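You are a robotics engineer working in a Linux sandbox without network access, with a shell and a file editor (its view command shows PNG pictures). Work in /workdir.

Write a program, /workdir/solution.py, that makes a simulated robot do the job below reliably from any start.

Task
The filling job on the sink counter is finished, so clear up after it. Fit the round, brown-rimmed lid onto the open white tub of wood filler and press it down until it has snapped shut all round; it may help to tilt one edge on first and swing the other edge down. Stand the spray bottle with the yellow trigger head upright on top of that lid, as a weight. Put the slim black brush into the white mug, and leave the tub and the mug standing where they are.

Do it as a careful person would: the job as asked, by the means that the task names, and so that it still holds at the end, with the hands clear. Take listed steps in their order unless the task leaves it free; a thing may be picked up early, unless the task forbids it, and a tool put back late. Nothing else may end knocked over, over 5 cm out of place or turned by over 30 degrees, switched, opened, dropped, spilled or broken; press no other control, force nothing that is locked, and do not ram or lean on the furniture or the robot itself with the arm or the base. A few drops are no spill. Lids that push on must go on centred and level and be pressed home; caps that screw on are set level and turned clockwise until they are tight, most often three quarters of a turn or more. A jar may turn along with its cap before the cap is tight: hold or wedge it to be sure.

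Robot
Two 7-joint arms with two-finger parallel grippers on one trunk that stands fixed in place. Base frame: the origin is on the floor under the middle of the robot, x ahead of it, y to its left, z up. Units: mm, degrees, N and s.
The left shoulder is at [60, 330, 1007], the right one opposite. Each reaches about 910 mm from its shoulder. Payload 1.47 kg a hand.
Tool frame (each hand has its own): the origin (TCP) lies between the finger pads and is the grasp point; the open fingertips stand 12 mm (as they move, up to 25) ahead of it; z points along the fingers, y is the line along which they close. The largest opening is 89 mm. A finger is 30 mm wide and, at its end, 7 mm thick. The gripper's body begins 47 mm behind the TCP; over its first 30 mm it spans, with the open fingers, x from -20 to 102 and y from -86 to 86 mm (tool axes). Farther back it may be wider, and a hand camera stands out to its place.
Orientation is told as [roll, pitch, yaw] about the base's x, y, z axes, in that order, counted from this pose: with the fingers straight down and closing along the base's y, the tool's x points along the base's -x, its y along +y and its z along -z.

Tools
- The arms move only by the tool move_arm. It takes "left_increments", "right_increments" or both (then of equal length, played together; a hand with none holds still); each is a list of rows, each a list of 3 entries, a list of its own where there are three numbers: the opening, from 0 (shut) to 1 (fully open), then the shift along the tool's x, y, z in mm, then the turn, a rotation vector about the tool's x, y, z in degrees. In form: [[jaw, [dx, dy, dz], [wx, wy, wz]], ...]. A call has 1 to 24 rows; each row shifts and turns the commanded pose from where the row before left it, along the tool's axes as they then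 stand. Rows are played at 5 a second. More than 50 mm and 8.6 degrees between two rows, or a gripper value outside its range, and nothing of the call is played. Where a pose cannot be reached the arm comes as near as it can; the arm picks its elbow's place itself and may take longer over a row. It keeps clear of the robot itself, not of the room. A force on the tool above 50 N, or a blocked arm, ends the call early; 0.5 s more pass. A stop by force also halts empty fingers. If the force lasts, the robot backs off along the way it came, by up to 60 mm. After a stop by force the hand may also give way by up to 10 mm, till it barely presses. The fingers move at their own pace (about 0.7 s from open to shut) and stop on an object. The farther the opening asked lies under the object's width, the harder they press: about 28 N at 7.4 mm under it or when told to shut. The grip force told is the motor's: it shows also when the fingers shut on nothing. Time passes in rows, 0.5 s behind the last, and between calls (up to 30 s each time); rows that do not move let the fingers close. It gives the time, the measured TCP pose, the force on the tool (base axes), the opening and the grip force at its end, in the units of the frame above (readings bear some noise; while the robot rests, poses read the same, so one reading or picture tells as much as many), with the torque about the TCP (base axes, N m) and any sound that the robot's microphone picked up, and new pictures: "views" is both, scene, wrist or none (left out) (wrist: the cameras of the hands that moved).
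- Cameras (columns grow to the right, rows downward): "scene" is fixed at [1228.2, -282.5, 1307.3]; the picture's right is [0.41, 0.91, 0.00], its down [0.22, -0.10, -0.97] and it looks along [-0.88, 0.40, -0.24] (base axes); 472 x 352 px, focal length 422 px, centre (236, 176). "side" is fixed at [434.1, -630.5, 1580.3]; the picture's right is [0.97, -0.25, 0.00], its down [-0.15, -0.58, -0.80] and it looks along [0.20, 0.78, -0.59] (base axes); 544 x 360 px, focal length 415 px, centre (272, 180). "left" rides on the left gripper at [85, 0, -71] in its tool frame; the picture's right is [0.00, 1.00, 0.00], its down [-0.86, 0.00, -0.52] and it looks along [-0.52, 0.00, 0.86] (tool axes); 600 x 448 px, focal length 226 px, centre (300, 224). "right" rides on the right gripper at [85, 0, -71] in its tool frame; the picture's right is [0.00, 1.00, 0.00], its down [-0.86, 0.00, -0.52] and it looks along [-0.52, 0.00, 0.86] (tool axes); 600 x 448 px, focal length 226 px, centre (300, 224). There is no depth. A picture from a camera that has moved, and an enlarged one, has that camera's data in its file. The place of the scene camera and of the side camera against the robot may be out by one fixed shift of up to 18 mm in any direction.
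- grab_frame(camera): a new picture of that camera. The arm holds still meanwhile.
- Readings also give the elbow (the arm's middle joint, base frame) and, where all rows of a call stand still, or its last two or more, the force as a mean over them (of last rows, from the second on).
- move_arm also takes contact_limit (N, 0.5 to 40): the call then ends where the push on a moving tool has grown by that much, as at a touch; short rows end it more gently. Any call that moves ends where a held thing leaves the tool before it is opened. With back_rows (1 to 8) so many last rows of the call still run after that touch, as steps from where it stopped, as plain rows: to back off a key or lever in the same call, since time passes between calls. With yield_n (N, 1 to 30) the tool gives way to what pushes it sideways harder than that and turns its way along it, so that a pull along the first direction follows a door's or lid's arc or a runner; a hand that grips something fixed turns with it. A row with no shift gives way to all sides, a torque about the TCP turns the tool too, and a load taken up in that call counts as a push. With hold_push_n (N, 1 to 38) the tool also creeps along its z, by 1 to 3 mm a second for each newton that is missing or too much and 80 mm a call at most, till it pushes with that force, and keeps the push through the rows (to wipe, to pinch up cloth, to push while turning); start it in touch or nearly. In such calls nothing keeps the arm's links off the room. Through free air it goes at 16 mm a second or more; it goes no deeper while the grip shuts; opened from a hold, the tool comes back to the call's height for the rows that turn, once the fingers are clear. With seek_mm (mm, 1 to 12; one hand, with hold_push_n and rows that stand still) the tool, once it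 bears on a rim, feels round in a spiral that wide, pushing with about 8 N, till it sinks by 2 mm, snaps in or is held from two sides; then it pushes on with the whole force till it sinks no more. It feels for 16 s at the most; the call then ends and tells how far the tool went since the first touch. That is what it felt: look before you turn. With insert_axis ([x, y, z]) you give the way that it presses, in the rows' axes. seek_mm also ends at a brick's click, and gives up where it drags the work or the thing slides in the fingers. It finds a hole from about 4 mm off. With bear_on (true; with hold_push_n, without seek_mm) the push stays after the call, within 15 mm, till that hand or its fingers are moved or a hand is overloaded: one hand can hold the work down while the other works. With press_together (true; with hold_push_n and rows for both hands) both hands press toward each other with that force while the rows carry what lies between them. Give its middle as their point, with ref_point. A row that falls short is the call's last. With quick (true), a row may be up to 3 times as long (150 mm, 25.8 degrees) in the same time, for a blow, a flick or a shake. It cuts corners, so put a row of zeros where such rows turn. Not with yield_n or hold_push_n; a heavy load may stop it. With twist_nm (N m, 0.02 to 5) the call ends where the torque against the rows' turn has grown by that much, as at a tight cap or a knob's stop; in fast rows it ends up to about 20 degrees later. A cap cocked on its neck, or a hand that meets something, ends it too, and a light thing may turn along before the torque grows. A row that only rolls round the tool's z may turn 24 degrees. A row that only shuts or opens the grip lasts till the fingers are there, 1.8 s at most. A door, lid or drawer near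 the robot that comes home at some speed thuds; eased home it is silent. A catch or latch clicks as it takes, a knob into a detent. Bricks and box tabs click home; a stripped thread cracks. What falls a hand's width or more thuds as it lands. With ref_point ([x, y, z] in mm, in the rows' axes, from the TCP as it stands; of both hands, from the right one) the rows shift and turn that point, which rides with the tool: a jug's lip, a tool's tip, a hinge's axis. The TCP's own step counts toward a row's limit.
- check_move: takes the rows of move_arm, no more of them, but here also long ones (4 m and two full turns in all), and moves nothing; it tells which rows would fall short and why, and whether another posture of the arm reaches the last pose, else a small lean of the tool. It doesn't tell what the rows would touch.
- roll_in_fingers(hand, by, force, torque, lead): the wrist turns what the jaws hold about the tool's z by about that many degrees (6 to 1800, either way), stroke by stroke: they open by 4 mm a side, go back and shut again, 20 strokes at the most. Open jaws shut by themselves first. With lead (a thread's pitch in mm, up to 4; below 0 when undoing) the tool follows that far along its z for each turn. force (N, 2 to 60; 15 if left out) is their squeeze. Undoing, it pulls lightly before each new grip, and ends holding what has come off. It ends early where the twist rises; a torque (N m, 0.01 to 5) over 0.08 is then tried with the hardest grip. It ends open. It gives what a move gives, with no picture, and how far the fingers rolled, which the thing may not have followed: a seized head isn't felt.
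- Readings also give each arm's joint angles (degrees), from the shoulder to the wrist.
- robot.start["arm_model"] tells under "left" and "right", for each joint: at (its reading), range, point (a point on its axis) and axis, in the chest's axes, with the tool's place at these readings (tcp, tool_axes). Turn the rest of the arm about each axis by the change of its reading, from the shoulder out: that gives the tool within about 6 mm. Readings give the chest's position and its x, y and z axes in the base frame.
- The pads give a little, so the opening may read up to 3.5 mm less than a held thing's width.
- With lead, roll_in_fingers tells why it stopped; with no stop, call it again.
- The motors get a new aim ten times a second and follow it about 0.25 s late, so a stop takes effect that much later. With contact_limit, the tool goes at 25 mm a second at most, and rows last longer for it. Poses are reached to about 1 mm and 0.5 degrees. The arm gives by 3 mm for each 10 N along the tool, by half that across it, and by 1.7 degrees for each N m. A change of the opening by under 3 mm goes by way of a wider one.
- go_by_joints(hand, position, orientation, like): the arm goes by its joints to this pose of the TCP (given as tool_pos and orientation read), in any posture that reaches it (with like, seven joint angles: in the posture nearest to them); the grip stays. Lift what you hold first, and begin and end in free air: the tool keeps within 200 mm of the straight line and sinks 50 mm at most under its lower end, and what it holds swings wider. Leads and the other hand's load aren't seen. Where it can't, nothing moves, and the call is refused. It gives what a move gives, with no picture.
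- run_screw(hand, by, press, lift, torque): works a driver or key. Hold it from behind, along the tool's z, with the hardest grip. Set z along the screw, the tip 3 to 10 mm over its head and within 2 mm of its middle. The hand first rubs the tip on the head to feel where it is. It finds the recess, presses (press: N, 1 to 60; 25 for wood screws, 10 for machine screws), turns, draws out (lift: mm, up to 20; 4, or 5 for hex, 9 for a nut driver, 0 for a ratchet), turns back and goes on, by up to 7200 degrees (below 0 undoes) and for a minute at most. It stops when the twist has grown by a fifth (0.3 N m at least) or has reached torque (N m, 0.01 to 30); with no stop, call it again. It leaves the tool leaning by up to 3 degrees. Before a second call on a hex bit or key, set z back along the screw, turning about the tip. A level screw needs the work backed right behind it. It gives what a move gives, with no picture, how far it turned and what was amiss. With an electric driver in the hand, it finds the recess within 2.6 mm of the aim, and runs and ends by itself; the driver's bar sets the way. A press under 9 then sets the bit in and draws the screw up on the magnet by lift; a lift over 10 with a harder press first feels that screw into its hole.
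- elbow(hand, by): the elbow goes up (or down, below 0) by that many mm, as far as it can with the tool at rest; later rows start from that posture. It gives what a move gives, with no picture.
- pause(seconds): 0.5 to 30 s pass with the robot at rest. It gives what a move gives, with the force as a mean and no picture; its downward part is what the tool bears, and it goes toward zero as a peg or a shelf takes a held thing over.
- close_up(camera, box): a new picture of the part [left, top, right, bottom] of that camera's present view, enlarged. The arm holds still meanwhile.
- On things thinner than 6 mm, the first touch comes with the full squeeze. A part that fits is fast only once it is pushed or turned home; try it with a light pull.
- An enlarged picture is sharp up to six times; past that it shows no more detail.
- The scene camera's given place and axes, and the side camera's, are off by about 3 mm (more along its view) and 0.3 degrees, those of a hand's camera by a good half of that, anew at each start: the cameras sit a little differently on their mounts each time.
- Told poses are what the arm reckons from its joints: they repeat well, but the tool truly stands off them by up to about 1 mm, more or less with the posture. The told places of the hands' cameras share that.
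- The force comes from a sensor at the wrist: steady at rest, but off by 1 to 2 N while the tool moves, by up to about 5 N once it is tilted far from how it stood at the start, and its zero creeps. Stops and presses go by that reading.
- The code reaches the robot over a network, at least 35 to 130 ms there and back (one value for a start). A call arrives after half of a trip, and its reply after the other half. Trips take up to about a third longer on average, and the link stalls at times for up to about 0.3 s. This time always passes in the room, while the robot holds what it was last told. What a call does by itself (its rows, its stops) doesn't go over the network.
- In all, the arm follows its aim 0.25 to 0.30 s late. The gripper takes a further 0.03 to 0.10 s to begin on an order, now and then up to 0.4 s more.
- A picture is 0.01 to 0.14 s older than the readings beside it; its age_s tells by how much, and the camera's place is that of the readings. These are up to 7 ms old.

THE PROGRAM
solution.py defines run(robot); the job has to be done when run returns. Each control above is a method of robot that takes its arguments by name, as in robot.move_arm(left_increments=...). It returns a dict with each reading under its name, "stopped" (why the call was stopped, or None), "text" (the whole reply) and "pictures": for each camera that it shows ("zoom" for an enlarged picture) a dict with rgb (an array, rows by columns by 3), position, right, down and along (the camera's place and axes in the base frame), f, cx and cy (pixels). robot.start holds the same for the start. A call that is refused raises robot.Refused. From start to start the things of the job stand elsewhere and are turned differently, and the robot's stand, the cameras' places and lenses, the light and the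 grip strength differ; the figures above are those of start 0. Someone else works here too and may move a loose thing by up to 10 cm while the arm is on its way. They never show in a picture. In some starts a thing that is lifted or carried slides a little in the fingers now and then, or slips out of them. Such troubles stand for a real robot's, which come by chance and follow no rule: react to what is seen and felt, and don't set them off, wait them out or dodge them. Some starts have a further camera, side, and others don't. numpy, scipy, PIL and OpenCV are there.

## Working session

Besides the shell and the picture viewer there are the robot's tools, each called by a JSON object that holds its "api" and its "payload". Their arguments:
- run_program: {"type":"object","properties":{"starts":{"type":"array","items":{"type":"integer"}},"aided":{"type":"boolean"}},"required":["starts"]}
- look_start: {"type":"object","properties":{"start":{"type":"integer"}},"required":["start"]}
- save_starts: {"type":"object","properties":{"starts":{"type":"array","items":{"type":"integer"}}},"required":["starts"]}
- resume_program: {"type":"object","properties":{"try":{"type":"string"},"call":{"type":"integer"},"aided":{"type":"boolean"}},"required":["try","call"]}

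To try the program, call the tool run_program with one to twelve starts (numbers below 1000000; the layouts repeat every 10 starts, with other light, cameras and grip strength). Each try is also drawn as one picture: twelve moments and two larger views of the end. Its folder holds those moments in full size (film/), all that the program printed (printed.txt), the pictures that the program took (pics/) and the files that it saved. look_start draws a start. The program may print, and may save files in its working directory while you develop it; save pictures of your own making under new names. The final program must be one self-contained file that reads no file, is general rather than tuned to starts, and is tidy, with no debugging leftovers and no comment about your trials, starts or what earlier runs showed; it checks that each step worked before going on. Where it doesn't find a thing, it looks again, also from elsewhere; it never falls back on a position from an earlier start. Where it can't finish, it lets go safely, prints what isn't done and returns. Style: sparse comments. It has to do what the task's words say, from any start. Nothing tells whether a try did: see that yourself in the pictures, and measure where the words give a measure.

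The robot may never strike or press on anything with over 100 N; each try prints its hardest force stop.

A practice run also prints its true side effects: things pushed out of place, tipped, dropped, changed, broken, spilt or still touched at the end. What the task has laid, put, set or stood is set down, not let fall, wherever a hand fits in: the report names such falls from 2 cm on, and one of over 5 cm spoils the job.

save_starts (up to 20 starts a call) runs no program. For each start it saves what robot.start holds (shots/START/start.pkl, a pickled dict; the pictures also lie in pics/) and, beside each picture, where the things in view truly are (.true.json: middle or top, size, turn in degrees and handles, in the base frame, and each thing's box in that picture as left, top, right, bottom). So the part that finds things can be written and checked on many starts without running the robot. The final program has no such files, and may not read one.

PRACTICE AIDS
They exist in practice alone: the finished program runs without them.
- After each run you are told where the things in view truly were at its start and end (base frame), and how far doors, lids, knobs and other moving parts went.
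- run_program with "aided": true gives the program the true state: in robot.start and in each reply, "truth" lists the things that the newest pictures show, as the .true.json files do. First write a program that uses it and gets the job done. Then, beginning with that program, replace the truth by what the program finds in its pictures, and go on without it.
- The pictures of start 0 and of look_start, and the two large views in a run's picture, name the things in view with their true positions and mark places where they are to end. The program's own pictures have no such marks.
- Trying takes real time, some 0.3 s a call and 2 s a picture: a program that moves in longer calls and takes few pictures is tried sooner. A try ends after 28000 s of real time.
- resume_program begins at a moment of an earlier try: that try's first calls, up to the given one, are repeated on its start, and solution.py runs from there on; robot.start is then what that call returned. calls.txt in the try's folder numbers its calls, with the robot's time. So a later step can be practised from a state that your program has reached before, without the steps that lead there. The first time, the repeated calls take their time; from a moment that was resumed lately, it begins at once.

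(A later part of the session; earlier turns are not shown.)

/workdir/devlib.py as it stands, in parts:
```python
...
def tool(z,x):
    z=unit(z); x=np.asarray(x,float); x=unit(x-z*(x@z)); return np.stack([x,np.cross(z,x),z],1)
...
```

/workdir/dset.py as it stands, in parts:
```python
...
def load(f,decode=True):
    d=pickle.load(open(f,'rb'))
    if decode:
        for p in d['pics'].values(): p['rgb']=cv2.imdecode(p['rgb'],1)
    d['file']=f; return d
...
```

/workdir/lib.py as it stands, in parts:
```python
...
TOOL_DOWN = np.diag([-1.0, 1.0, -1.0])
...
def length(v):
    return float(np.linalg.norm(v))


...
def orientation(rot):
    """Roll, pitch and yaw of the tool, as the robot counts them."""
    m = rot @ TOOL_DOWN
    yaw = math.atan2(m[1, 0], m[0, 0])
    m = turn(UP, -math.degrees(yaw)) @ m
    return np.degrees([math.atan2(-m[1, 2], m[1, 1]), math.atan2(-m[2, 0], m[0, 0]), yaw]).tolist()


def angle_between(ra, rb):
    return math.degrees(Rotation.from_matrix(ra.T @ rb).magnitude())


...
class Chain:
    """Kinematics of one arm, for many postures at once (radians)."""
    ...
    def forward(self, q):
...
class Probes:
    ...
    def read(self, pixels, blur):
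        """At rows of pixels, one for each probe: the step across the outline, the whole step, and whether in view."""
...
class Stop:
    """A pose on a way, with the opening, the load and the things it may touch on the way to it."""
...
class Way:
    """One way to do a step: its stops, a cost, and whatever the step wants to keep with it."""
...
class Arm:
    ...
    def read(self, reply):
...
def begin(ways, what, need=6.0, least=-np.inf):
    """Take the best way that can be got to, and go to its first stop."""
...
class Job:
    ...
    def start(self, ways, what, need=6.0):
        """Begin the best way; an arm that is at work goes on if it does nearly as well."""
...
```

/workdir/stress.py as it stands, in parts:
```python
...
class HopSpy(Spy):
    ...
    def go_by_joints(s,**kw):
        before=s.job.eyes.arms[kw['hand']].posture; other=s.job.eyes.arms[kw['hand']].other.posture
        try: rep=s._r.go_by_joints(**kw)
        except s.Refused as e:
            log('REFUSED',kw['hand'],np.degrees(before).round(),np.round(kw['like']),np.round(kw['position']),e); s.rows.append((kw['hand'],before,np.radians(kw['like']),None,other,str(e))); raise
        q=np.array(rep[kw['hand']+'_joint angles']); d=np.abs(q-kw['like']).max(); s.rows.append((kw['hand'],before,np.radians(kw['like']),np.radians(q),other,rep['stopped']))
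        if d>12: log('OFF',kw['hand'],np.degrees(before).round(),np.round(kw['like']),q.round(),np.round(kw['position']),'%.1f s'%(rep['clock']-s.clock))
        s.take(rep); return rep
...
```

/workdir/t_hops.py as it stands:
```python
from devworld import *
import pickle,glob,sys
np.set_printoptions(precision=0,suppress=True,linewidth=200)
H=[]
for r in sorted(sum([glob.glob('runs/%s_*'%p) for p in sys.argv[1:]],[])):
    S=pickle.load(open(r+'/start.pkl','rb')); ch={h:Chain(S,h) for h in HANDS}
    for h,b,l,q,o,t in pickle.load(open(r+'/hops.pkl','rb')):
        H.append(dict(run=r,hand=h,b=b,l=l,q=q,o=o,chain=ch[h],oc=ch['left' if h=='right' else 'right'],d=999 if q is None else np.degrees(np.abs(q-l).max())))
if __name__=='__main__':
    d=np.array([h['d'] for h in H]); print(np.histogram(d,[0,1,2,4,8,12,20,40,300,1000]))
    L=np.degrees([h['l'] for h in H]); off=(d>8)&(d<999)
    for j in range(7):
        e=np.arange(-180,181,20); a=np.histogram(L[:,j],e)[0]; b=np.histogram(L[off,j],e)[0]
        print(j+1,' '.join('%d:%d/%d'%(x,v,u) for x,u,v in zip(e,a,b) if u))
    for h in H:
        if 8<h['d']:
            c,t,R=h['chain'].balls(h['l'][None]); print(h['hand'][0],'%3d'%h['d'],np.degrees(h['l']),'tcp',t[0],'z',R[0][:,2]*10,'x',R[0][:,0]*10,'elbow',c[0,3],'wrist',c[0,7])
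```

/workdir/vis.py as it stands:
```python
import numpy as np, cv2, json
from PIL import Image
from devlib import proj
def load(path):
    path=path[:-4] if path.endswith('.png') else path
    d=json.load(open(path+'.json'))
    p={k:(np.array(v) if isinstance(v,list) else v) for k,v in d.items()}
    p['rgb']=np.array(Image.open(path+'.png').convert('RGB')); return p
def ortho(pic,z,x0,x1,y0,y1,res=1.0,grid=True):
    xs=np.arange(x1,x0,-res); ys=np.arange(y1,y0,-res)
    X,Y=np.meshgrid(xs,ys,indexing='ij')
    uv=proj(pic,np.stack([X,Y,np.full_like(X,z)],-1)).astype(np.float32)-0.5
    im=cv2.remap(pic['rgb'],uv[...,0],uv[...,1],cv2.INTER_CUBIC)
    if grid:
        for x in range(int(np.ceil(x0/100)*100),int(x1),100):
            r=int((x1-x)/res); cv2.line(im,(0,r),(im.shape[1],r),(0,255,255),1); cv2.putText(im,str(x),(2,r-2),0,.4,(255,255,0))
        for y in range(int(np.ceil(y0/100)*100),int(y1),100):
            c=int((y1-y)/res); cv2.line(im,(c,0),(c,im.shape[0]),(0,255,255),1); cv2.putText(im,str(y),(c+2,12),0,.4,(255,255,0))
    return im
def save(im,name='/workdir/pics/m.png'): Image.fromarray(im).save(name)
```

View /workdir/pics/m.png

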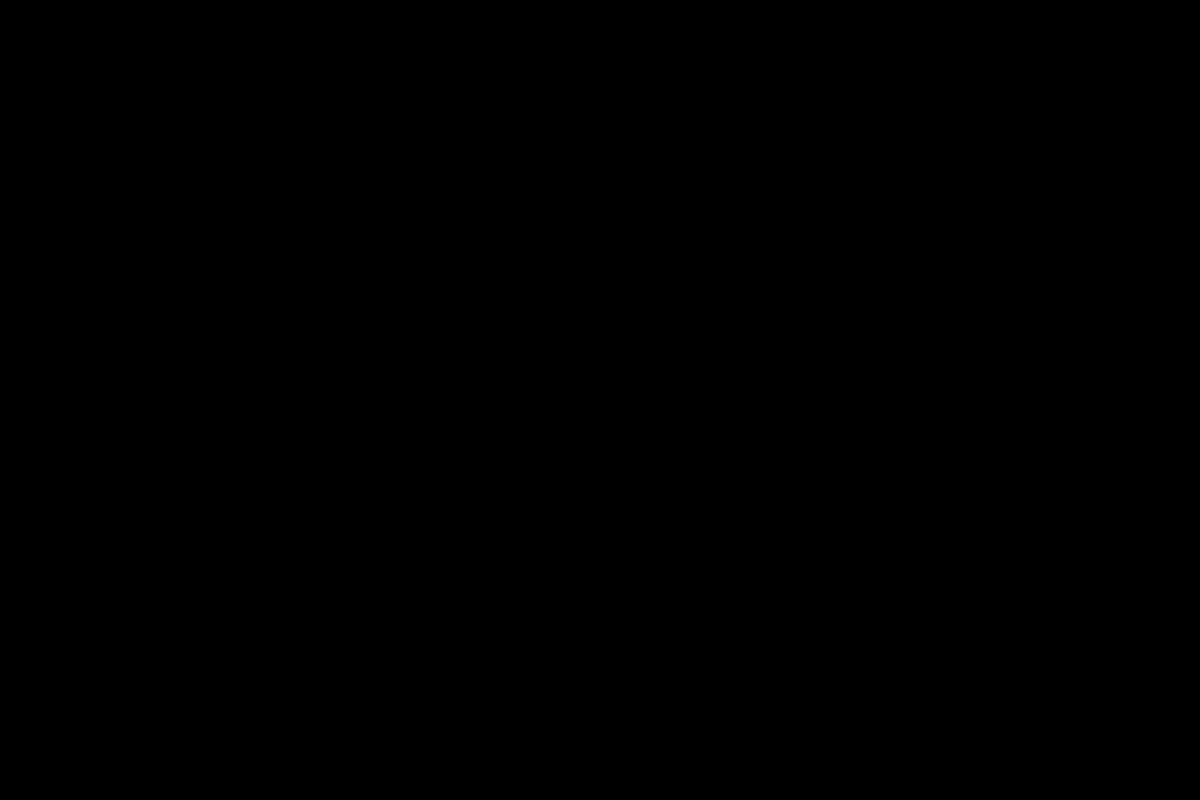

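View /workdir/runs/067_start93/pics/006_left.png

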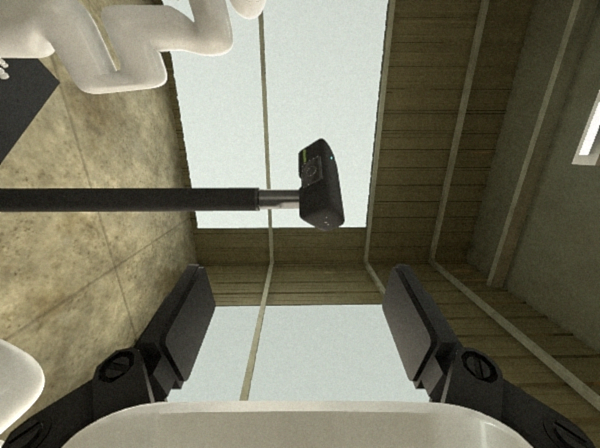

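```bash
cd /workdir; cat runs/067_start93/pics/006_left.json; ls roommap.py; head -c 600 roommap.py
```

```text
{"position": [319.7, 269.9, 1490.6], "right": [0.0108, 0.0122, 0.9999], "down": [-0.4427, 0.8967, -0.0062], "along": [-0.8966, -0.4425, 0.015], "f": 225.7, "cx": 300.0, "cy": 224.0, "age_s": 0.048}roommap.py
from vis import *
import pickle
sv=pickle.load(open('runs/005_start7/sv.pkl','rb'))
O=np.array([695,175,0.]); u=np.array([.7071,-.7071,0]); v=np.array([.7071,.7071,0]); Z=np.array([0,0,1.])
def rect(pic,o,a,b,ar,br,res=1.0):
    A,B=np.meshgrid(np.arange(*ar,res),np.arange(br[1],br[0],-res))
    P=o+A[...,None]*a+B[...,None]*b
    uv=proj(pic,P).astype(np.float32)-.5
    im=cv2.remap(pic['rgb'],uv[...,0],uv[...,1],cv2.INTER_CUBIC); ov=im.copy()
    for x in range(int(np.ceil(ar[0]/100)*100),ar[1],100):
        c=int((x-ar[0])/res); cv2.line(ov,(c,0),(c,9999),(0,255,255),1); cv2.putText(im,str(
```

```bash
cd /workdir; cat > solution.py <<'E'
import sys; sys.path.insert(0,'/workdir')
from devlog import *
import lib
np.set_printoptions(precision=0,suppress=True,linewidth=200)
def run(robot):
    job=lib.Job(robot); arm=job.arms[0]
    def go(q,say=True):
        q=np.radians(q); p,R=(a[0] for a in arm.chain.forward(q[None])[:2]); t0=arm.reply['clock']
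        try: r=arm.read(robot.go_by_joints(hand='right',position=p.tolist(),orientation=orientation(R),like=np.degrees(q).tolist()))
        except robot.Refused as e: print('refused',np.degrees(q),e); return
        if say or np.abs(arm.posture-q).max()>.15: print(np.degrees(q),'->',np.degrees(arm.posture-q),'%.1fs'%(r['clock']-t0),[l for l in r['text'].split('\n') if not l.startswith(('left','right_','right joints','clock','chest'))])
    b=np.array([-10,-40,1,94,21,102,146.]); l=np.array([-4,-27,4,101,-7,53,116.])
    begin([Way(job.arms[1],[Stop(np.array([200,420,1350.]),TOOL_DOWN,89)])],'x')
    for q in np.linspace(np.degrees(arm.posture),b,9)[1:]: go(q,False)
    go(b)
    for k in range(2): go(l); go(b)
    print('steps')
    for q in np.linspace(b,l,5)[1:]: go(q)
    go(l); 
    print('again')
    l2=np.array([2,-14,7,107,-36,5,86.])
    for q in np.linspace(l,l2,5)[1:]: go(q)
    for q in np.linspace(l2,b,5)[1:]: go(q)
E
```

```text
(no output)
```

{"api": "run_program", "payload": {"starts": [98], "aided": true}}

```text
start 98: the program ran to its end; ended at 38 s after 31 calls; force stops 0; side effects: none; picture: runs/068_start98/film.png
truly, at the start (base frame, mm): wood filler tub middle [628.0, -175.0, 990.0], turned -45.0 degrees; spray bottle of green cleaner middle [590.0, 138.0, 1064.0], turned -45.0 degrees; lid middle [508.0, -281.0, 950.0], turned -45.0 degrees; black detail brush middle [563.0, -109.0, 949.0], turned 43.0 degrees; enamel mug middle [695.0, -45.0, 985.0], turned -45.0 degrees; spray trigger middle [570.0, 158.0, 1196.0], turned to -0.0 degrees (shut 0.0, open 18.0); spray head middle [585.0, 143.0, 1100.0], turned -45.0 degrees
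truly, at the end (base frame, mm): wood filler tub middle [628.0, -175.0, 990.0], turned -45.0 degrees; spray bottle of green cleaner middle [590.0, 138.0, 1064.0], turned -45.0 degrees; lid middle [508.0, -281.0, 950.0], turned -45.0 degrees; black detail brush middle [563.0, -109.0, 949.0], turned 43.0 degrees; enamel mug middle [695.0, -45.0, 985.0], turned -45.0 degrees
truly, parts that move: spray trigger turns from 0 (shut) to 18 (open) degrees: -0 at the start, -0 to -0 on the way, -0 at the end
[-10. -40.   1.  94.  21. 102. 146.] -> [-2.  0.  1. -0.  1.  1. -1.] 0.8s []
refused [ -4. -27.   4. 101.  -7.  53. 116.] it found no way there; nothing moved
[-10. -40.   1.  94.  21. 102. 146.] -> [-2.  0.  1. -0.  1.  1. -1.] 0.9s []
refused [ -4. -27.   4. 101.  -7.  53. 116.] it found no way there; nothing moved
[-10. -40.   1.  94.  21. 102. 146.] -> [-2.  0.  1. -0.  1.  1. -1.] 0.9s []
steps
[ -8. -37.   2.  96.  14.  90. 138.] -> [-1.  0.  0. -0.  1.  0. -1.] 1.2s []
[ -7. -34.   2.  98.   7.  78. 131.] -> [-1.  0.  1. -0.  1.  1. -1.] 1.1s []
[ -6. -30.   3.  99.   0.  65. 124.] -> [-1.  0.  1. -0.  1.  0. -1.] 1.0s []
[ -4. -27.   4. 101.  -7.  53. 116.] -> [-3.  0.  2. -0.  2.  0. -1.] 1.1s []
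[ -4. -27.   4. 101.  -7.  53. 116.] -> [-3.  0.  2. -0.  2.  0. -1.] 0.8s []
again
[ -2. -24.   5. 102. -14.  41. 108.] -> [-2. -0.  1.  0.  1. -0. -0.] 1.0s []
[ -1. -20.   6. 104. -22.  29. 101.] -> [-2. -0.  2.  0.  1. -1. -1.] 1.2s []
[  0. -17.   6. 106. -29.  17.  94.] -> [-3. -0.  3.  0.  2. -0. -1.] 1.0s []
[  2. -14.   7. 107. -36.   5.  86.] -> [ 1.  0. -0. -0.  0.  0. -0.] 1.2s []
[ -1. -20.   6. 104. -22.  29. 101.] -> [ 0. -0. -0.  0.  0. -0. -0.] 1.5s []
[ -4. -27.   4. 101.  -7.  54. 116.] -> [-1. -0.  1.  0.  1. -0. -1.] 1.2s []
[ -7. -34.   2.  97.   7.  78. 131.] -> [ 0. -0. -0.  0. -0. -0.  0.] 1.3s []
[-10. -40.   1.  94.  21. 102. 146.] -> [-1. -0.  1.  0.  0. -0. -0.] 1.3s []
```

```bash
cd /workdir; python - <<'E'
s=open('solution.py').read()
s=s[:s.index("    go(b)\n")]+'''
    def creep(q):
        for p in np.linspace(np.degrees(arm.posture),q,2+int(np.abs(np.degrees(arm.posture)-q).max()/14))[1:]: go(p,False)
    def test(label,p,q): creep(p); print(label,end=' '); go(q)
    test('rev',l,b); test('0-75',b,b+.75*(l-b)); test('0-50',b,b+.5*(l-b)); test('25-100',b+.25*(l-b),l); test('50-100',(b+l)/2,l)
    for j,by in ((0,-60),(0,50),(6,-60),(6,-200),(5,-30),(5,25),(1,-20),(1,20),(3,20),(4,50)):
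        d=np.eye(7)[j]*by; test('j%d%+d'%(j+1,by),b+d,l+d)
    for j in range(7):
        m=l.copy(); m[j]=b[j]; test('keep%d'%(j+1),b,m)
'''
open('solution.py','w').write(s)
E
```

```text
(no output)
```

{"api": "run_program", "payload": {"starts": [98], "aided": true}}

```text
start 98: the program ran to its end; ended at 198 s after 153 calls; force stops 0; side effects: none; picture: runs/069_start98/film.png
truly, at the start (base frame, mm): wood filler tub middle [628.0, -175.0, 990.0], turned -45.0 degrees; spray bottle of green cleaner middle [590.0, 138.0, 1064.0], turned -45.0 degrees; lid middle [508.0, -281.0, 950.0], turned -45.0 degrees; black detail brush middle [563.0, -109.0, 949.0], turned 43.0 degrees; enamel mug middle [695.0, -45.0, 985.0], turned -45.0 degrees; spray trigger middle [570.0, 158.0, 1196.0], turned to -0.0 degrees (shut 0.0, open 18.0); spray head middle [585.0, 143.0, 1100.0], turned -45.0 degrees
truly, at the end (base frame, mm): wood filler tub middle [628.0, -175.0, 990.0], turned -45.0 degrees; spray bottle of green cleaner middle [590.0, 138.0, 1064.0], turned -45.0 degrees; lid middle [508.0, -281.0, 950.0], turned -45.0 degrees; black detail brush middle [563.0, -109.0, 949.0], turned 43.0 degrees; enamel mug middle [695.0, -45.0, 985.0], turned -45.0 degrees
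truly, parts that move: spray trigger turns from 0 (shut) to 18 (open) degrees: -0 at the start, -0 to -0 on the way, -0 at the end; swing spout turns from -35 (shut) to 70 (open) degrees: 0 at the start, 0 to 0 on the way, 0 at the end; hot tap turns from 0 (shut) to 85 (open) degrees: 0 at the start, 0 to 0 on the way, 0 at the end
rev [-10. -40.   1.  94.  21. 102. 146.] -> [-1. -0.  0.  0.  1. -0. -0.] 1.8s []
0-75 [ -6. -30.   3.  99.   0.  65. 124.] -> [-1.  0.  1. -0.  1.  0. -1.] 1.6s []
0-50 [ -7. -34.   2.  98.   7.  78. 131.] -> [-2.  0.  1. -1.  1.  1. -1.] 1.3s []
25-100 [ -4. -27.   4. 101.  -7.  53. 116.] -> [-1.  0.  1.  0.  1. -0. -0.] 1.6s []
50-100 [ -4. -27.   4. 101.  -7.  53. 116.] -> [-1. -0.  1.  0.  1.  0. -0.] 1.3s []
j1-60 [-64. -27.   4. 101.  -7.  53. 116.] -> [ 98. -22. -38.  -6. -68.  37.  34.] 2.8s []
j1+50 [ 46. -27.   4. 101.  -7.  53. 116.] -> [ 56.  -6. -32.  -3. -36.  12.  22.] 2.0s []
j7-60 [ -4. -27.   4. 101.  -7.  53.  56.] -> [ 95. -21. -39.  -6. -66.  35.  34.] 2.9s []
j7-200 [ -4. -27.   4. 101.  -7.  53. -84.] -> [ 98. -23. -38.  -6. -68.  37.  35.] 2.8s []
j6-30 [ -4. -27.   4. 101.  -7.  23. 116.] -> [ 71. -11. -37.  -6. -64.  24.  35.] 2.6s []
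j6+25 [ -4. -27.   4. 101.  -7.  78. 116.] -> [-1.  0.  0. -0.  0.  0. -0.] 1.8s []
j2-20 [ -4. -47.   4. 101.  -7.  53. 116.] -> [-2.  0.  0. -0.  2.  0. -1.] 1.8s []
j2+20 [ -4.  -7.   4. 101.  -7.  53. 116.] -> [-3.  0.  3. -0.  1.  0. -1.] 1.7s []
j4+20 [ -4. -27.   4. 121.  -7.  53. 116.] -> [-2.  0.  1.  0.  1. -0. -1.] 1.9s []
j5+50 [ -4. -27.   4. 101.  43.  53. 116.] -> [ 0.  0. -0.  0.  0.  0. -0.] 2.5s []
keep1 [-10. -27.   4. 101.  -7.  53. 116.] -> [ 67.  -9. -36.  -4. -44.  16.  26.] 2.2s []
keep2 [ -4. -40.   4. 101.  -7.  53. 116.] -> [-2.  0.  1. -0.  2.  0. -1.] 1.8s []
keep3 [ -4. -27.   1. 101.  -7.  53. 116.] -> [ 61.  -9. -32.  -3. -41.  15.  24.] 2.2s []
keep4 [ -4. -27.   4.  94.  -7.  53. 116.] -> [-2.  0.  1. -1.  1.  0. -1.] 1.8s []
keep5 [ -4. -27.   4. 101.  21.  53. 116.] -> [ 100.   74. -150.   -5.   55.   34.  -26.] 3.6s []
keep6 [ -4. -27.   4. 101.  -7. 102. 116.] -> [-2.  0.  1. -0.  1.  0. -1.] 1.4s []
keep7 refused [ -4. -27.   4. 101.  -7.  53. 146.] it found no way there; nothing moved
```

```bash
cd /workdir; cat > t_x.py <<'E'
from devworld import *
import pickle
np.set_printoptions(precision=0,suppress=True,linewidth=200)
c=Chain(pickle.load(open('runs/061_start98/start.pkl','rb')),'right')
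b=np.array([-10,-40,1,94,21,102,146.]); l=np.array([-4,-27,4,101,-7,53,116.])
T=[('base',b,l,0),('rev',l,b,1),('0-75',b,b+.75*(l-b),1),('0-50',b,b+.5*(l-b),1),('25-100',b+.25*(l-b),l,1)]
for (j,by),ok in zip(((0,-60),(5,-30),(5,25),(1,-20),(1,20),(3,20),(4,50)),(0,0,1,1,1,1,1)):
    d=np.eye(7)[j]*by; T.append(('j%d%+d'%(j+1,by),b+d,l+d,ok))
for j,ok in enumerate((0,1,0,1,0,1,0)):
    m=l.copy(); m[j]=b[j]; T.append(('keep%d'%(j+1),b,m,ok))
for n,p,q,ok in sorted(T,key=lambda t:t[3]):
    tcp,R,pts,_=c.forward(np.radians(np.linspace(p,q,5)))
    print(ok,'%7s'%n,'z',tcp[:,2]-tcp[0,2],'far %.0f'%length(tcp[-1]-tcp[0]),'rot %.0f'%angle_between(R[0],R[-1]),'tilt',np.degrees(np.arccos(-R[[0,2,4],2,2])),'wz',pts[:,5,2]-pts[0,5,2], 'end',tcp[-1])
E
python t_x.py
```

```text
0    base z [ 0.  2.  7. 16. 26.] far 221 rot 54 tilt [30. 39. 54.] wz [  0. -13. -29. -48. -69.] end [ 524. -340. 1374.]
0   j1-60 z [ 0.  2.  7. 16. 26.] far 221 rot 54 tilt [30. 39. 54.] wz [  0. -13. -29. -48. -69.] end [ 283. -738. 1374.]
0   j6-30 z [ 0. 11. 24. 38. 50.] far 157 rot 60 tilt [57. 69. 83.] wz [  0. -13. -29. -48. -69.] end [ 536. -321. 1506.]
0   keep1 z [ 0.  2.  7. 16. 26.] far 237 rot 53 tilt [30. 39. 54.] wz [  0. -13. -29. -48. -69.] end [ 521. -389. 1374.]
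0   keep3 z [ 0.  3.  8. 16. 27.] far 230 rot 53 tilt [30. 39. 53.] wz [  0. -13. -29. -48. -68.] end [ 523. -371. 1374.]
0   keep5 z [ 0.  9. 18. 26. 33.] far 210 rot 41 tilt [30. 43. 56.] wz [  0. -13. -29. -48. -69.] end [ 522. -267. 1380.]
0   keep7 z [ 0.  2.  7. 16. 27.] far 221 rot 37 tilt [30. 39. 54.] wz [  0. -13. -29. -48. -69.] end [ 524. -340. 1374.]
1     rev z [  0. -11. -19. -24. -26.] far 221 rot 54 tilt [54. 39. 30.] wz [ 0. 21. 40. 56. 69.] end [ 315. -274. 1347.]
1    0-75 z [ 0.  1.  4.  9. 16.] far 178 rot 39 tilt [30. 36. 46.] wz [  0. -10. -21. -34. -48.] end [ 480. -340. 1363.]
1    0-50 z [0. 1. 2. 4. 7.] far 126 rot 25 tilt [30. 33. 39.] wz [  0.  -6. -13. -21. -29.] end [ 430. -326. 1355.]
1  25-100 z [ 0.  4.  9. 16. 24.] far 156 rot 43 tilt [33. 42. 54.] wz [  0. -12. -25. -40. -56.] end [ 524. -340. 1374.]
1   j6+25 z [  0.  -9. -15. -16. -13.] far 261 rot 48 tilt [16. 14. 29.] wz [  0. -13. -29. -48. -69.] end [ 464. -352. 1280.]
1   j2-20 z [  0.  25.  50.  75. 101.] far 225 rot 53 tilt [46. 59. 74.] wz [  0.   0.  -3.  -9. -18.] end [ 371. -330. 1511.]
1   j2+20 z [  0. -21. -36. -46. -51.] far 219 rot 56 tilt [20. 20. 34.] wz [   0.  -25.  -52.  -81. -112.] end [ 622. -347. 1193.]
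1   j4+20 z [  0. -15. -25. -28. -28.] far 213 rot 56 tilt [20. 19. 34.] wz [  0. -20. -41. -64. -89.] end [ 519. -346. 1181.]
1   j5+50 z [  0. -13. -31. -49. -64.] far 294 rot 46 tilt [67. 66. 66.] wz [  0. -13. -29. -48. -69.] end [ 514. -217. 1408.]
1   keep2 z [  0.  19.  47.  82. 121.] far 177 rot 63 tilt [30. 45. 67.] wz [  0.  -7. -15. -23. -31.] end [ 430. -334. 1469.]
1   keep4 z [ 0. 16. 37. 63. 93.] far 225 rot 58 tilt [30. 42. 61.] wz [  0.  -6. -13. -22. -33.] end [ 510. -338. 1440.]
1   keep6 z [   0.  -35.  -68.  -98. -125.] far 161 rot 45 tilt [30. 15.  9.] wz [  0. -13. -29. -48. -69.] end [ 374. -357. 1222.]
```

```bash
cd /workdir; cat > t_hops3.py <<'E'
from t_hops import *
def feats(h):
    c=h['chain']; q=np.linspace(h['b'],h['l'],20); tcp,tool,pts,ax=c.forward(q); out={}
    dz=min(0,tcp[-1,2]-tcp[0,2])
    P={'elbow':pts[:,3],'wrist':pts[:,5],'j7':pts[:,6],**{'back%d'%k:tcp-tool[:,:,2]*k for k in (100,250)}}
    for k,p in P.items():
        out[k+'_a']=p[0,2]-p[:,2].min()+dz
        out[k+'_b']=p[0,2]-p[:,2].min()
    return out
F=[feats(h) for h in H]; d=np.array([h['d'] for h in H])
for k in F[0]:
    v=np.array([f[k] for f in F]); e=np.quantile(v,[0,.4,.6,.8,.85,.9,.92,.94,.96,.98,1]); e[-1]+=1e-6
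    a=np.histogram(v,e)[0]; b=np.histogram(v[(d>12)&(d<999)],e)[0]; r=np.histogram(v[d==999],e)[0]
    print(k,' '.join('%.0f:%d+%d/%d'%(x,w,z,u) for x,u,w,z in zip(e,a,b,r)))
for h,f in sorted(zip(H,F),key=lambda t:-t[1]['wrist_a']):
    if h['d']>12 or f['wrist_a']>55: print(h['hand'][0],'%3d'%h['d'],np.degrees(h['l']),' '.join('%s %.0f'%kv for kv in f.items() if kv[0][-1]=='a'))
E
python t_hops3.py 066
```

```text
elbow_a -339:11+7/293 -12:2+0/23 0:7+11/269 6:0+0/37 12:2+1/36 19:0+0/15 22:0+0/15 27:2+1/14 39:0+0/15 49:10+0/15
elbow_b 0:0+0/0 0:15+11/439 5:2+3/146 23:2+1/37 35:2+0/36 49:1+1/15 57:3+2/15 64:2+2/14 75:3+0/15 93:4+0/15
wrist_a -178:1+4/233 0:0+0/0 0:5+10/352 3:4+1/37 23:4+0/36 62:6+0/15 72:2+2/15 85:2+1/14 94:0+1/15 105:10+1/15
wrist_b 0:0+0/0 0:10+10/439 21:12+5/146 110:2+1/37 134:4+2/36 158:0+2/15 173:0+0/15 190:1+0/14 223:2+0/15 257:3+0/15
j7_a -129:2+2/215 0:0+0/0 0:12+11/370 0:1+2/37 8:8+0/36 35:4+1/15 47:2+2/15 60:2+0/14 68:0+2/15 74:3+0/15
j7_b 0:0+0/0 0:13+10/439 26:15+5/146 112:2+2/37 140:2+2/36 163:0+0/15 173:0+1/15 195:1+0/14 219:1+0/15 278:0+0/15
back100_a -86:2+2/214 0:0+0/0 0:12+11/371 0:3+2/37 4:6+0/36 23:4+1/15 28:2+1/15 39:1+1/14 45:1+2/15 50:3+0/15
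back100_b 0:0+0/0 0:16+10/439 25:11+6/146 108:4+2/37 132:1+1/36 158:0+0/15 172:0+1/15 194:0+0/14 214:2+0/15 273:0+0/15
back250_a -146:2+2/216 0:0+0/0 0:10+11/369 0:2+2/37 17:10+0/36 63:3+1/15 80:3+1/15 103:1+1/14 114:0+2/15 124:3+0/15
back250_b 0:0+0/0 0:11+10/439 23:14+5/146 121:3+0/37 146:3+3/36 177:1+2/15 195:0+0/15 209:1+0/14 231:1+0/15 266:0+0/15
r   0 [-24. -37.  51. 128. -68.  59. 103.] elbow_a -39 wrist_a 146 j7_a 112 back100_a 75 back250_a 187
r  67 [-20.  26.  57. 127. -33. -47.   1.] elbow_a 35 wrist_a 145 j7_a 80 back100_a 58 back250_a 134
r 171 [-44. -51.  44. 105. -20.  14. 114.] elbow_a 60 wrist_a 134 j7_a 85 back100_a 52 back250_a 151
l 132 [127.  28. -33. 136.  79. -71.  74.] elbow_a -45 wrist_a 123 j7_a 52 back100_a 35 back250_a 87
r 230 [-27. -40.  13. 120. -77.  53. 139.] elbow_a 16 wrist_a 123 j7_a 79 back100_a 42 back250_a 153
r 155 [-28. -30.  73. 130.  34. -27.  -1.] elbow_a -16 wrist_a 120 j7_a 67 back100_a 45 back250_a 112
r 180 [  8.  -1.  10. 113. -64. -43.  56.] elbow_a -108 wrist_a 118 j7_a 19 back100_a 12 back250_a 31
r 166 [-61. -35. 104. 132.  25. -43.  17.] elbow_a -54 wrist_a 115 j7_a 0 back100_a 0 back250_a 0
l   0 [ 16. -14.  54. 123. -72. 103. 115.] elbow_a 0 wrist_a 115 j7_a 68 back100_a 37 back250_a 130
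r 999 [-48. -28.  54.  92. -34.  64. 115.] elbow_a 3 wrist_a 110 j7_a 55 back100_a 29 back250_a 109
l   3 [  17.   20.   78.  117. -110.   96.   30.] elbow_a 20 wrist_a 109 j7_a 71 back100_a 46 back250_a 121
r  94 [ 14.  15.  12. 126. -38. -56.  20.] elbow_a -126 wrist_a 108 j7_a 0 back100_a 0 back250_a 0
r 165 [  2. -14.   7. 107. -36.   5.  86.] elbow_a 0 wrist_a 108 j7_a 53 back100_a 30 back250_a 101
l   3 [ 96.  -9.   5. 139. -89.  90.  40.] elbow_a -16 wrist_a 106 j7_a 76 back100_a 50 back250_a 126
r  65 [ 63.  19. -25. 123.  -4. -51.  10.] elbow_a -41 wrist_a 105 j7_a 64 back100_a 70 back250_a 53
l   5 [ 27.   0.  31. 114. -53. 104.  84.] elbow_a -116 wrist_a 104 j7_a 80 back100_a 53 back250_a 133
l   1 [ 75.  16.   7.  93. -78.  93.  20.] elbow_a -7 wrist_a 104 j7_a 76 back100_a 51 back250_a 126
l   0 [ 51.   7.  42. 123. -98.  88.  39.] elbow_a -62 wrist_a 104 j7_a 80 back100_a 53 back250_a 133
l 999 [ 45.  16.  57. 124. -99. 100.  43.] elbow_a -51 wrist_a 103 j7_a 73 back100_a 49 back250_a 122
r   2 [ 31. -12.   8. 100. -62.  75. 127.] elbow_a -22 wrist_a 103 j7_a 71 back100_a 47 back250_a 118
l   1 [ 23. -22.  37. 131. -55.  80.  83.] elbow_a -64 wrist_a 101 j7_a 80 back100_a 53 back250_a 133
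l   1 [ 50.   8.  50. 140. -94.  95.  55.] elbow_a -85 wrist_a 100 j7_a 74 back100_a 50 back250_a 124
l   1 [ 30.   0.  35. 112. -60. 100.  76.] elbow_a -68 wrist_a 100 j7_a 79 back100_a 53 back250_a 132
r   0 [  37.  -38.  -50.  117.   33.   90. -122.] elbow_a -4 wrist_a 100 j7_a 63 back100_a 42 back250_a 106
l   1 [ 35. -20.  23. 131. -56.  86.  81.] elbow_a -64 wrist_a 100 j7_a 78 back100_a 52 back250_a 130
l   1 [ 75.  18.  21. 126. -98.  92.  52.] elbow_a -63 wrist_a 97 j7_a 75 back100_a 50 back250_a 125
l   8 [ 17.   1.  42. 105. -52. 108.  74.] elbow_a -93 wrist_a 97 j7_a 72 back100_a 48 back250_a 121
l   0 [ 17. -22.  44. 123. -77.  80. 106.] elbow_a 0 wrist_a 95 j7_a 63 back100_a 34 back250_a 122
l   1 [ 11.  -5.  38. 115. -44. 108.  80.] elbow_a -124 wrist_a 95 j7_a 71 back100_a 47 back250_a 118
r  10 [-33. -52.  59. 126. -49.  55.  93.] elbow_a 70 wrist_a 94 j7_a 47 back100_a 12 back250_a 117
r  32 [-47. -57.  32. 144. -47.  17. -91.] elbow_a 17 wrist_a 94 j7_a 27 back100_a 18 back250_a 46
l   3 [ 35.  -3.  26. 110. -54. 100.  80.] elbow_a -101 wrist_a 92 j7_a 72 back100_a 48 back250_a 120
l   1 [ 61.  10.  36. 130. -96.  92.  48.] elbow_a -82 wrist_a 92 j7_a 72 back100_a 48 back250_a 120
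l   0 [ -8.   3.  65. 104. -58.  99.  65.] elbow_a -46 wrist_a 91 j7_a 68 back100_a 45 back250_a 113
l   2 [ 54. -19.   7. 127. -51. 100.  59.] elbow_a -27 wrist_a 91 j7_a 62 back100_a 41 back250_a 103
r   1 [-45. -34.  58. 114.  40.  23.  40.] elbow_a -13 wrist_a 91 j7_a 44 back100_a 30 back250_a 74
l   1 [ 23.  -5.  32. 105. -52.  99.  72.] elbow_a -82 wrist_a 90 j7_a 67 back100_a 45 back250_a 112
r  77 [ 51. -11.  -6. 119.  11. -18. -11.] elbow_a -4 wrist_a 89 j7_a 41 back100_a 27 back250_a 68
r 999 [-44. -29.  12.  90. -30.  91. 142.] elbow_a 13 wrist_a 89 j7_a 40 back100_a 27 back250_a 68
l   4 [ 41.  -3.  16. 116. -53.  96.  80.] elbow_a -89 wrist_a 88 j7_a 71 back100_a 48 back250_a 119
l   4 [ 59.  -4.  -0. 121. -65.  85.  89.] elbow_a -92 wrist_a 87 j7_a 75 back100_a 50 back250_a 126
r   0 [  16.  -31.  -53.  137.   73.   69. -116.] elbow_a -38 wrist_a 87 j7_a 73 back100_a 48 back250_a 121
l   4 [ 54. -14.   7. 132. -90.  86. 118.] elbow_a 0 wrist_a 86 j7_a 52 back100_a 18 back250_a 122
l   1 [ 43.   2.  53. 128. -98.  83.  39.] elbow_a 4 wrist_a 85 j7_a 55 back100_a 28 back250_a 109
l   1 [ 42. -12.  22. 115. -58.  86.  73.] elbow_a -49 wrist_a 85 j7_a 68 back100_a 45 back250_a 113
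r   1 [ 53.   9. -20. 113.   0.  -7.  51.] elbow_a 0 wrist_a 84 j7_a 31 back100_a 13 back250_a 65
l 999 [ 62.   3.  32. 124. -99.  80.  37.] elbow_a -53 wrist_a 83 j7_a 69 back100_a 46 back250_a 115
l   2 [  60.   15.   41.  137. -101.   95.   57.] elbow_a -96 wrist_a 83 j7_a 65 back100_a 43 back250_a 108
r  79 [ 68.   3. -26. 136.  -1. -48.   2.] elbow_a 0 wrist_a 81 j7_a 33 back100_a 12 back250_a 76
r   0 [ 10. -31. -11. 129. -53.  73. -92.] elbow_a -8 wrist_a 81 j7_a 47 back100_a 31 back250_a 79
r   1 [-49.  24.  87. 110. -12.  23.  21.] elbow_a 13 wrist_a 81 j7_a 29 back100_a 23 back250_a 49
l 999 [  49.   22.   51.  120. -104.  100.   43.] elbow_a -37 wrist_a 80 j7_a 59 back100_a 39 back250_a 98
r   9 [-21.   3.  40. 116. -12.   4.  47.] elbow_a -107 wrist_a 80 j7_a 38 back100_a 26 back250_a 64
r   1 [ 38.  16. -13.  90.   1.  34. 100.] elbow_a -2 wrist_a 79 j7_a 30 back100_a 20 back250_a 51
l   1 [ 22.  -6.  49. 119. -52.  81.  69.] elbow_a -15 wrist_a 76 j7_a 62 back100_a 41 back250_a 103
l   0 [  3. -27.  35. 112. -39.  87. 117.] elbow_a -15 wrist_a 74 j7_a 54 back100_a 36 back250_a 90
l   0 [ -1. -24.  39. 114. -33. 106. 120.] elbow_a -38 wrist_a 73 j7_a 55 back100_a 37 back250_a 92
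r  54 [ 36. -16.  -2. 112.  14.  11.  29.] elbow_a -2 wrist_a 73 j7_a 36 back100_a 24 back250_a 61
l   6 [ 86.   3. -15. 102. -62.  86.  89.] elbow_a -163 wrist_a 72 j7_a 64 back100_a 43 back250_a 107
l   1 [  64.   -8.   31.  148. -102.   75.   54.] elbow_a -85 wrist_a 72 j7_a 65 back100_a 43 back250_a 108
r   2 [ -22.  -13.   78.  119. -108.   42.  130.] elbow_a -75 wrist_a 70 j7_a 79 back100_a 53 back250_a 132
l   2 [  86.   15.    0.  132. -107.   79.   59.] elbow_a -95 wrist_a 69 j7_a 62 back100_a 42 back250_a 104
l   2 [114.  31. -30. 115. -98.  66.  57.] elbow_a -144 wrist_a 66 j7_a 69 back100_a 46 back250_a 115
r  32 [-61. -38.  42.  99.  47.  73.  82.] elbow_a -36 wrist_a 66 j7_a 24 back100_a 16 back250_a 40
r  76 [ 56.  18. -17. 123.  -2. -51.   7.] elbow_a -200 wrist_a 66 j7_a -0 back100_a -0 back250_a -0
r   1 [  6. -22.  -7. 140. -97.  46. -84.] elbow_a -36 wrist_a 65 j7_a 60 back100_a 40 back250_a 99
r  56 [ -4. -27.   4. 101.  -7.  53. 116.] elbow_a 0 wrist_a 65 j7_a 10 back100_a 0 back250_a 38
l   2 [ 42. -24.   6. 121. -54.  67.  65.] elbow_a -43 wrist_a 65 j7_a 51 back100_a 34 back250_a 85
r  26 [-30. -39.  24.  87.   3.  65. 131.] elbow_a 27 wrist_a 65 j7_a 0 back100_a 0 back250_a 30
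r   0 [-50. -28.  34.  93. -23.  95. 122.] elbow_a -59 wrist_a 65 j7_a 34 back100_a 23 back250_a 57
l   1 [ 49. -12.  24. 123. -71.  85.  87.] elbow_a -140 wrist_a 63 j7_a 66 back100_a 44 back250_a 109
r   3 [  20.    9.   -3.  100.   78.   71. -128.] elbow_a 0 wrist_a 63 j7_a 34 back100_a 10 back250_a 81
l  30 [-30. -12.  74. 106.  46.  -6. -42.] elbow_a -19 wrist_a 63 j7_a 38 back100_a 25 back250_a 64
l  31 [-30. -15.  74. 106.  46.  -3. -41.] elbow_a -27 wrist_a 62 j7_a 37 back100_a 25 back250_a 63
r   2 [-47. -60.  30. 153. -49.  11. -90.] elbow_a 51 wrist_a 62 j7_a 20 back100_a 14 back250_a 34
l  28 [-57. -44.  96. 136.  81. -37. -21.] elbow_a -139 wrist_a 62 j7_a 22 back100_a 14 back250_a 36
l   4 [ 75.  -9.   8. 106. -72.  98. -49.] elbow_a -66 wrist_a 62 j7_a 54 back100_a 36 back250_a 91
r  23 [ 20. -21.   1. 104.  17.  39.  69.] elbow_a 0 wrist_a 61 j7_a 28 back100_a 18 back250_a 49
l   2 [-58. -39.  98. 135.  80. -41. -22.] elbow_a -145 wrist_a 60 j7_a 19 back100_a 13 back250_a 32
l   0 [  48.  -15.   47.  152. -101.   69.   56.] elbow_a -89 wrist_a 59 j7_a 59 back100_a 39 back250_a 98
r   1 [ 28.  16.  -1.  93. -43.  31.  56.] elbow_a 5 wrist_a 59 j7_a 25 back100_a 13 back250_a 50
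l   2 [ 25. -24.  28.  97. -33.  91. 114.] elbow_a -29 wrist_a 58 j7_a 38 back100_a 25 back250_a 63
r   1 [  57.   -5.    8.  117. -107.   53.  118.] elbow_a -86 wrist_a 58 j7_a 63 back100_a 42 back250_a 105
r  14 [-75. -62.  38. 131. -70.   7. -67.] elbow_a 59 wrist_a 41 j7_a 33 back100_a 1 back250_a 97
r  15 [-90. -72.  65.  94.  78.  68.  13.] elbow_a 52 wrist_a 27 j7_a 0 back100_a 0 back250_a 11
r 200 [ -13.  -69.   10.  155.  -48.   39. -101.] elbow_a 142 wrist_a 15 j7_a 0 back100_a 0 back250_a 0
l  12 [-37.  -0.  97. 144.  33. -60.  -3.] elbow_a 0 wrist_a 14 j7_a 1 back100_a 0 back250_a 6
r  91 [-85.  87. 116. 128. -44.  21. -25.] elbow_a 104 wrist_a 6 j7_a 0 back100_a 0 back250_a 0
l  17 [-87. -65.  75.  85.  64.  40.   2.] elbow_a 2 wrist_a 5 j7_a 0 back100_a 0 back250_a 0
l 999 [  54.   35.   37.  114. -114.   97.   49.] elbow_a 27 wrist_a 4 j7_a -0 back100_a -0 back250_a -1
r  70 [-59.  64.  98. 129. -32. -10. -26.] elbow_a 80 wrist_a 0 j7_a 0 back100_a 0 back250_a 0
l 999 [ 28.   6.  39. 106. -59.  98.  80.] elbow_a 0 wrist_a 0 j7_a 0 back100_a 0 back250_a 0
l 999 [  25.   13.   37.  109. -105.   54.   28.] elbow_a 0 wrist_a 0 j7_a 0 back100_a 0 back250_a 0
l 999 [  24.   42.   76.  116. -126.  110.   30.] elbow_a 0 wrist_a 0 j7_a 0 back100_a 0 back250_a 0
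l 999 [  20.   32.   93.  120. -113.  117.   26.] elbow_a 0 wrist_a 0 j7_a 0 back100_a 0 back250_a 0
l 999 [  24.   40.   86.  130. -114.  123.   40.] elbow_a 0 wrist_a 0 j7_a 0 back100_a 0 back250_a 0
r  16 [  3. -50. -60. 126.  50.  68. -94.] elbow_a 83 wrist_a 0 j7_a 0 back100_a 0 back250_a 0
r  25 [-58. -69.  37. 143. -80.   8. 117.] elbow_a 83 wrist_a 0 j7_a 0 back100_a 0 back250_a 0
r 191 [ -11.  -63.   15.  138.  -41.   51. -107.] elbow_a 115 wrist_a 0 j7_a 0 back100_a 0 back250_a 0
r  12 [-85. -52.  49.  82.  43.  98.  91.] elbow_a 0 wrist_a 0 j7_a 0 back100_a 0 back250_a 0
l 999 [  69.   11.   19.  128. -112.   76.   50.] elbow_a 0 wrist_a 0 j7_a 0 back100_a 0 back250_a 0
l 999 [  69.    8.   20.  131. -111.   75.   50.] elbow_a 0 wrist_a 0 j7_a 0 back100_a 0 back250_a 0
l 999 [  70.   18.   18.  128. -115.   79.   56.] elbow_a 0 wrist_a 0 j7_a 0 back100_a 0 back250_a 0
l 999 [ 55.  -4.  43. 128. -92.  82.  37.] elbow_a 0 wrist_a 0 j7_a 0 back100_a 0 back250_a 0
l 999 [ 51.  20.  39.  97. -88.  96.  24.] elbow_a 0 wrist_a 0 j7_a 0 back100_a 0 back250_a 0
l 999 [  62.   33.   28.  114. -110.   93.   51.] elbow_a -21 wrist_a -2 j7_a 0 back100_a 0 back250_a 0
l 999 [  49.   38.   44.  114. -117.  101.   48.] elbow_a -44 wrist_a -5 j7_a 0 back100_a 0 back250_a 1
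l 999 [  87.   28.   -2.  115. -101.   80.   54.] elbow_a -82 wrist_a -13 j7_a 0 back100_a 0 back250_a 1
l 999 [  61.   31.   28.  115. -110.   92.   52.] elbow_a -132 wrist_a -20 j7_a -0 back100_a -0 back250_a -1
r  63 [ -90.  -80.   22.  146. -108.  -32.  136.] elbow_a 67 wrist_a -46 j7_a -32 back100_a -21 back250_a -46
```

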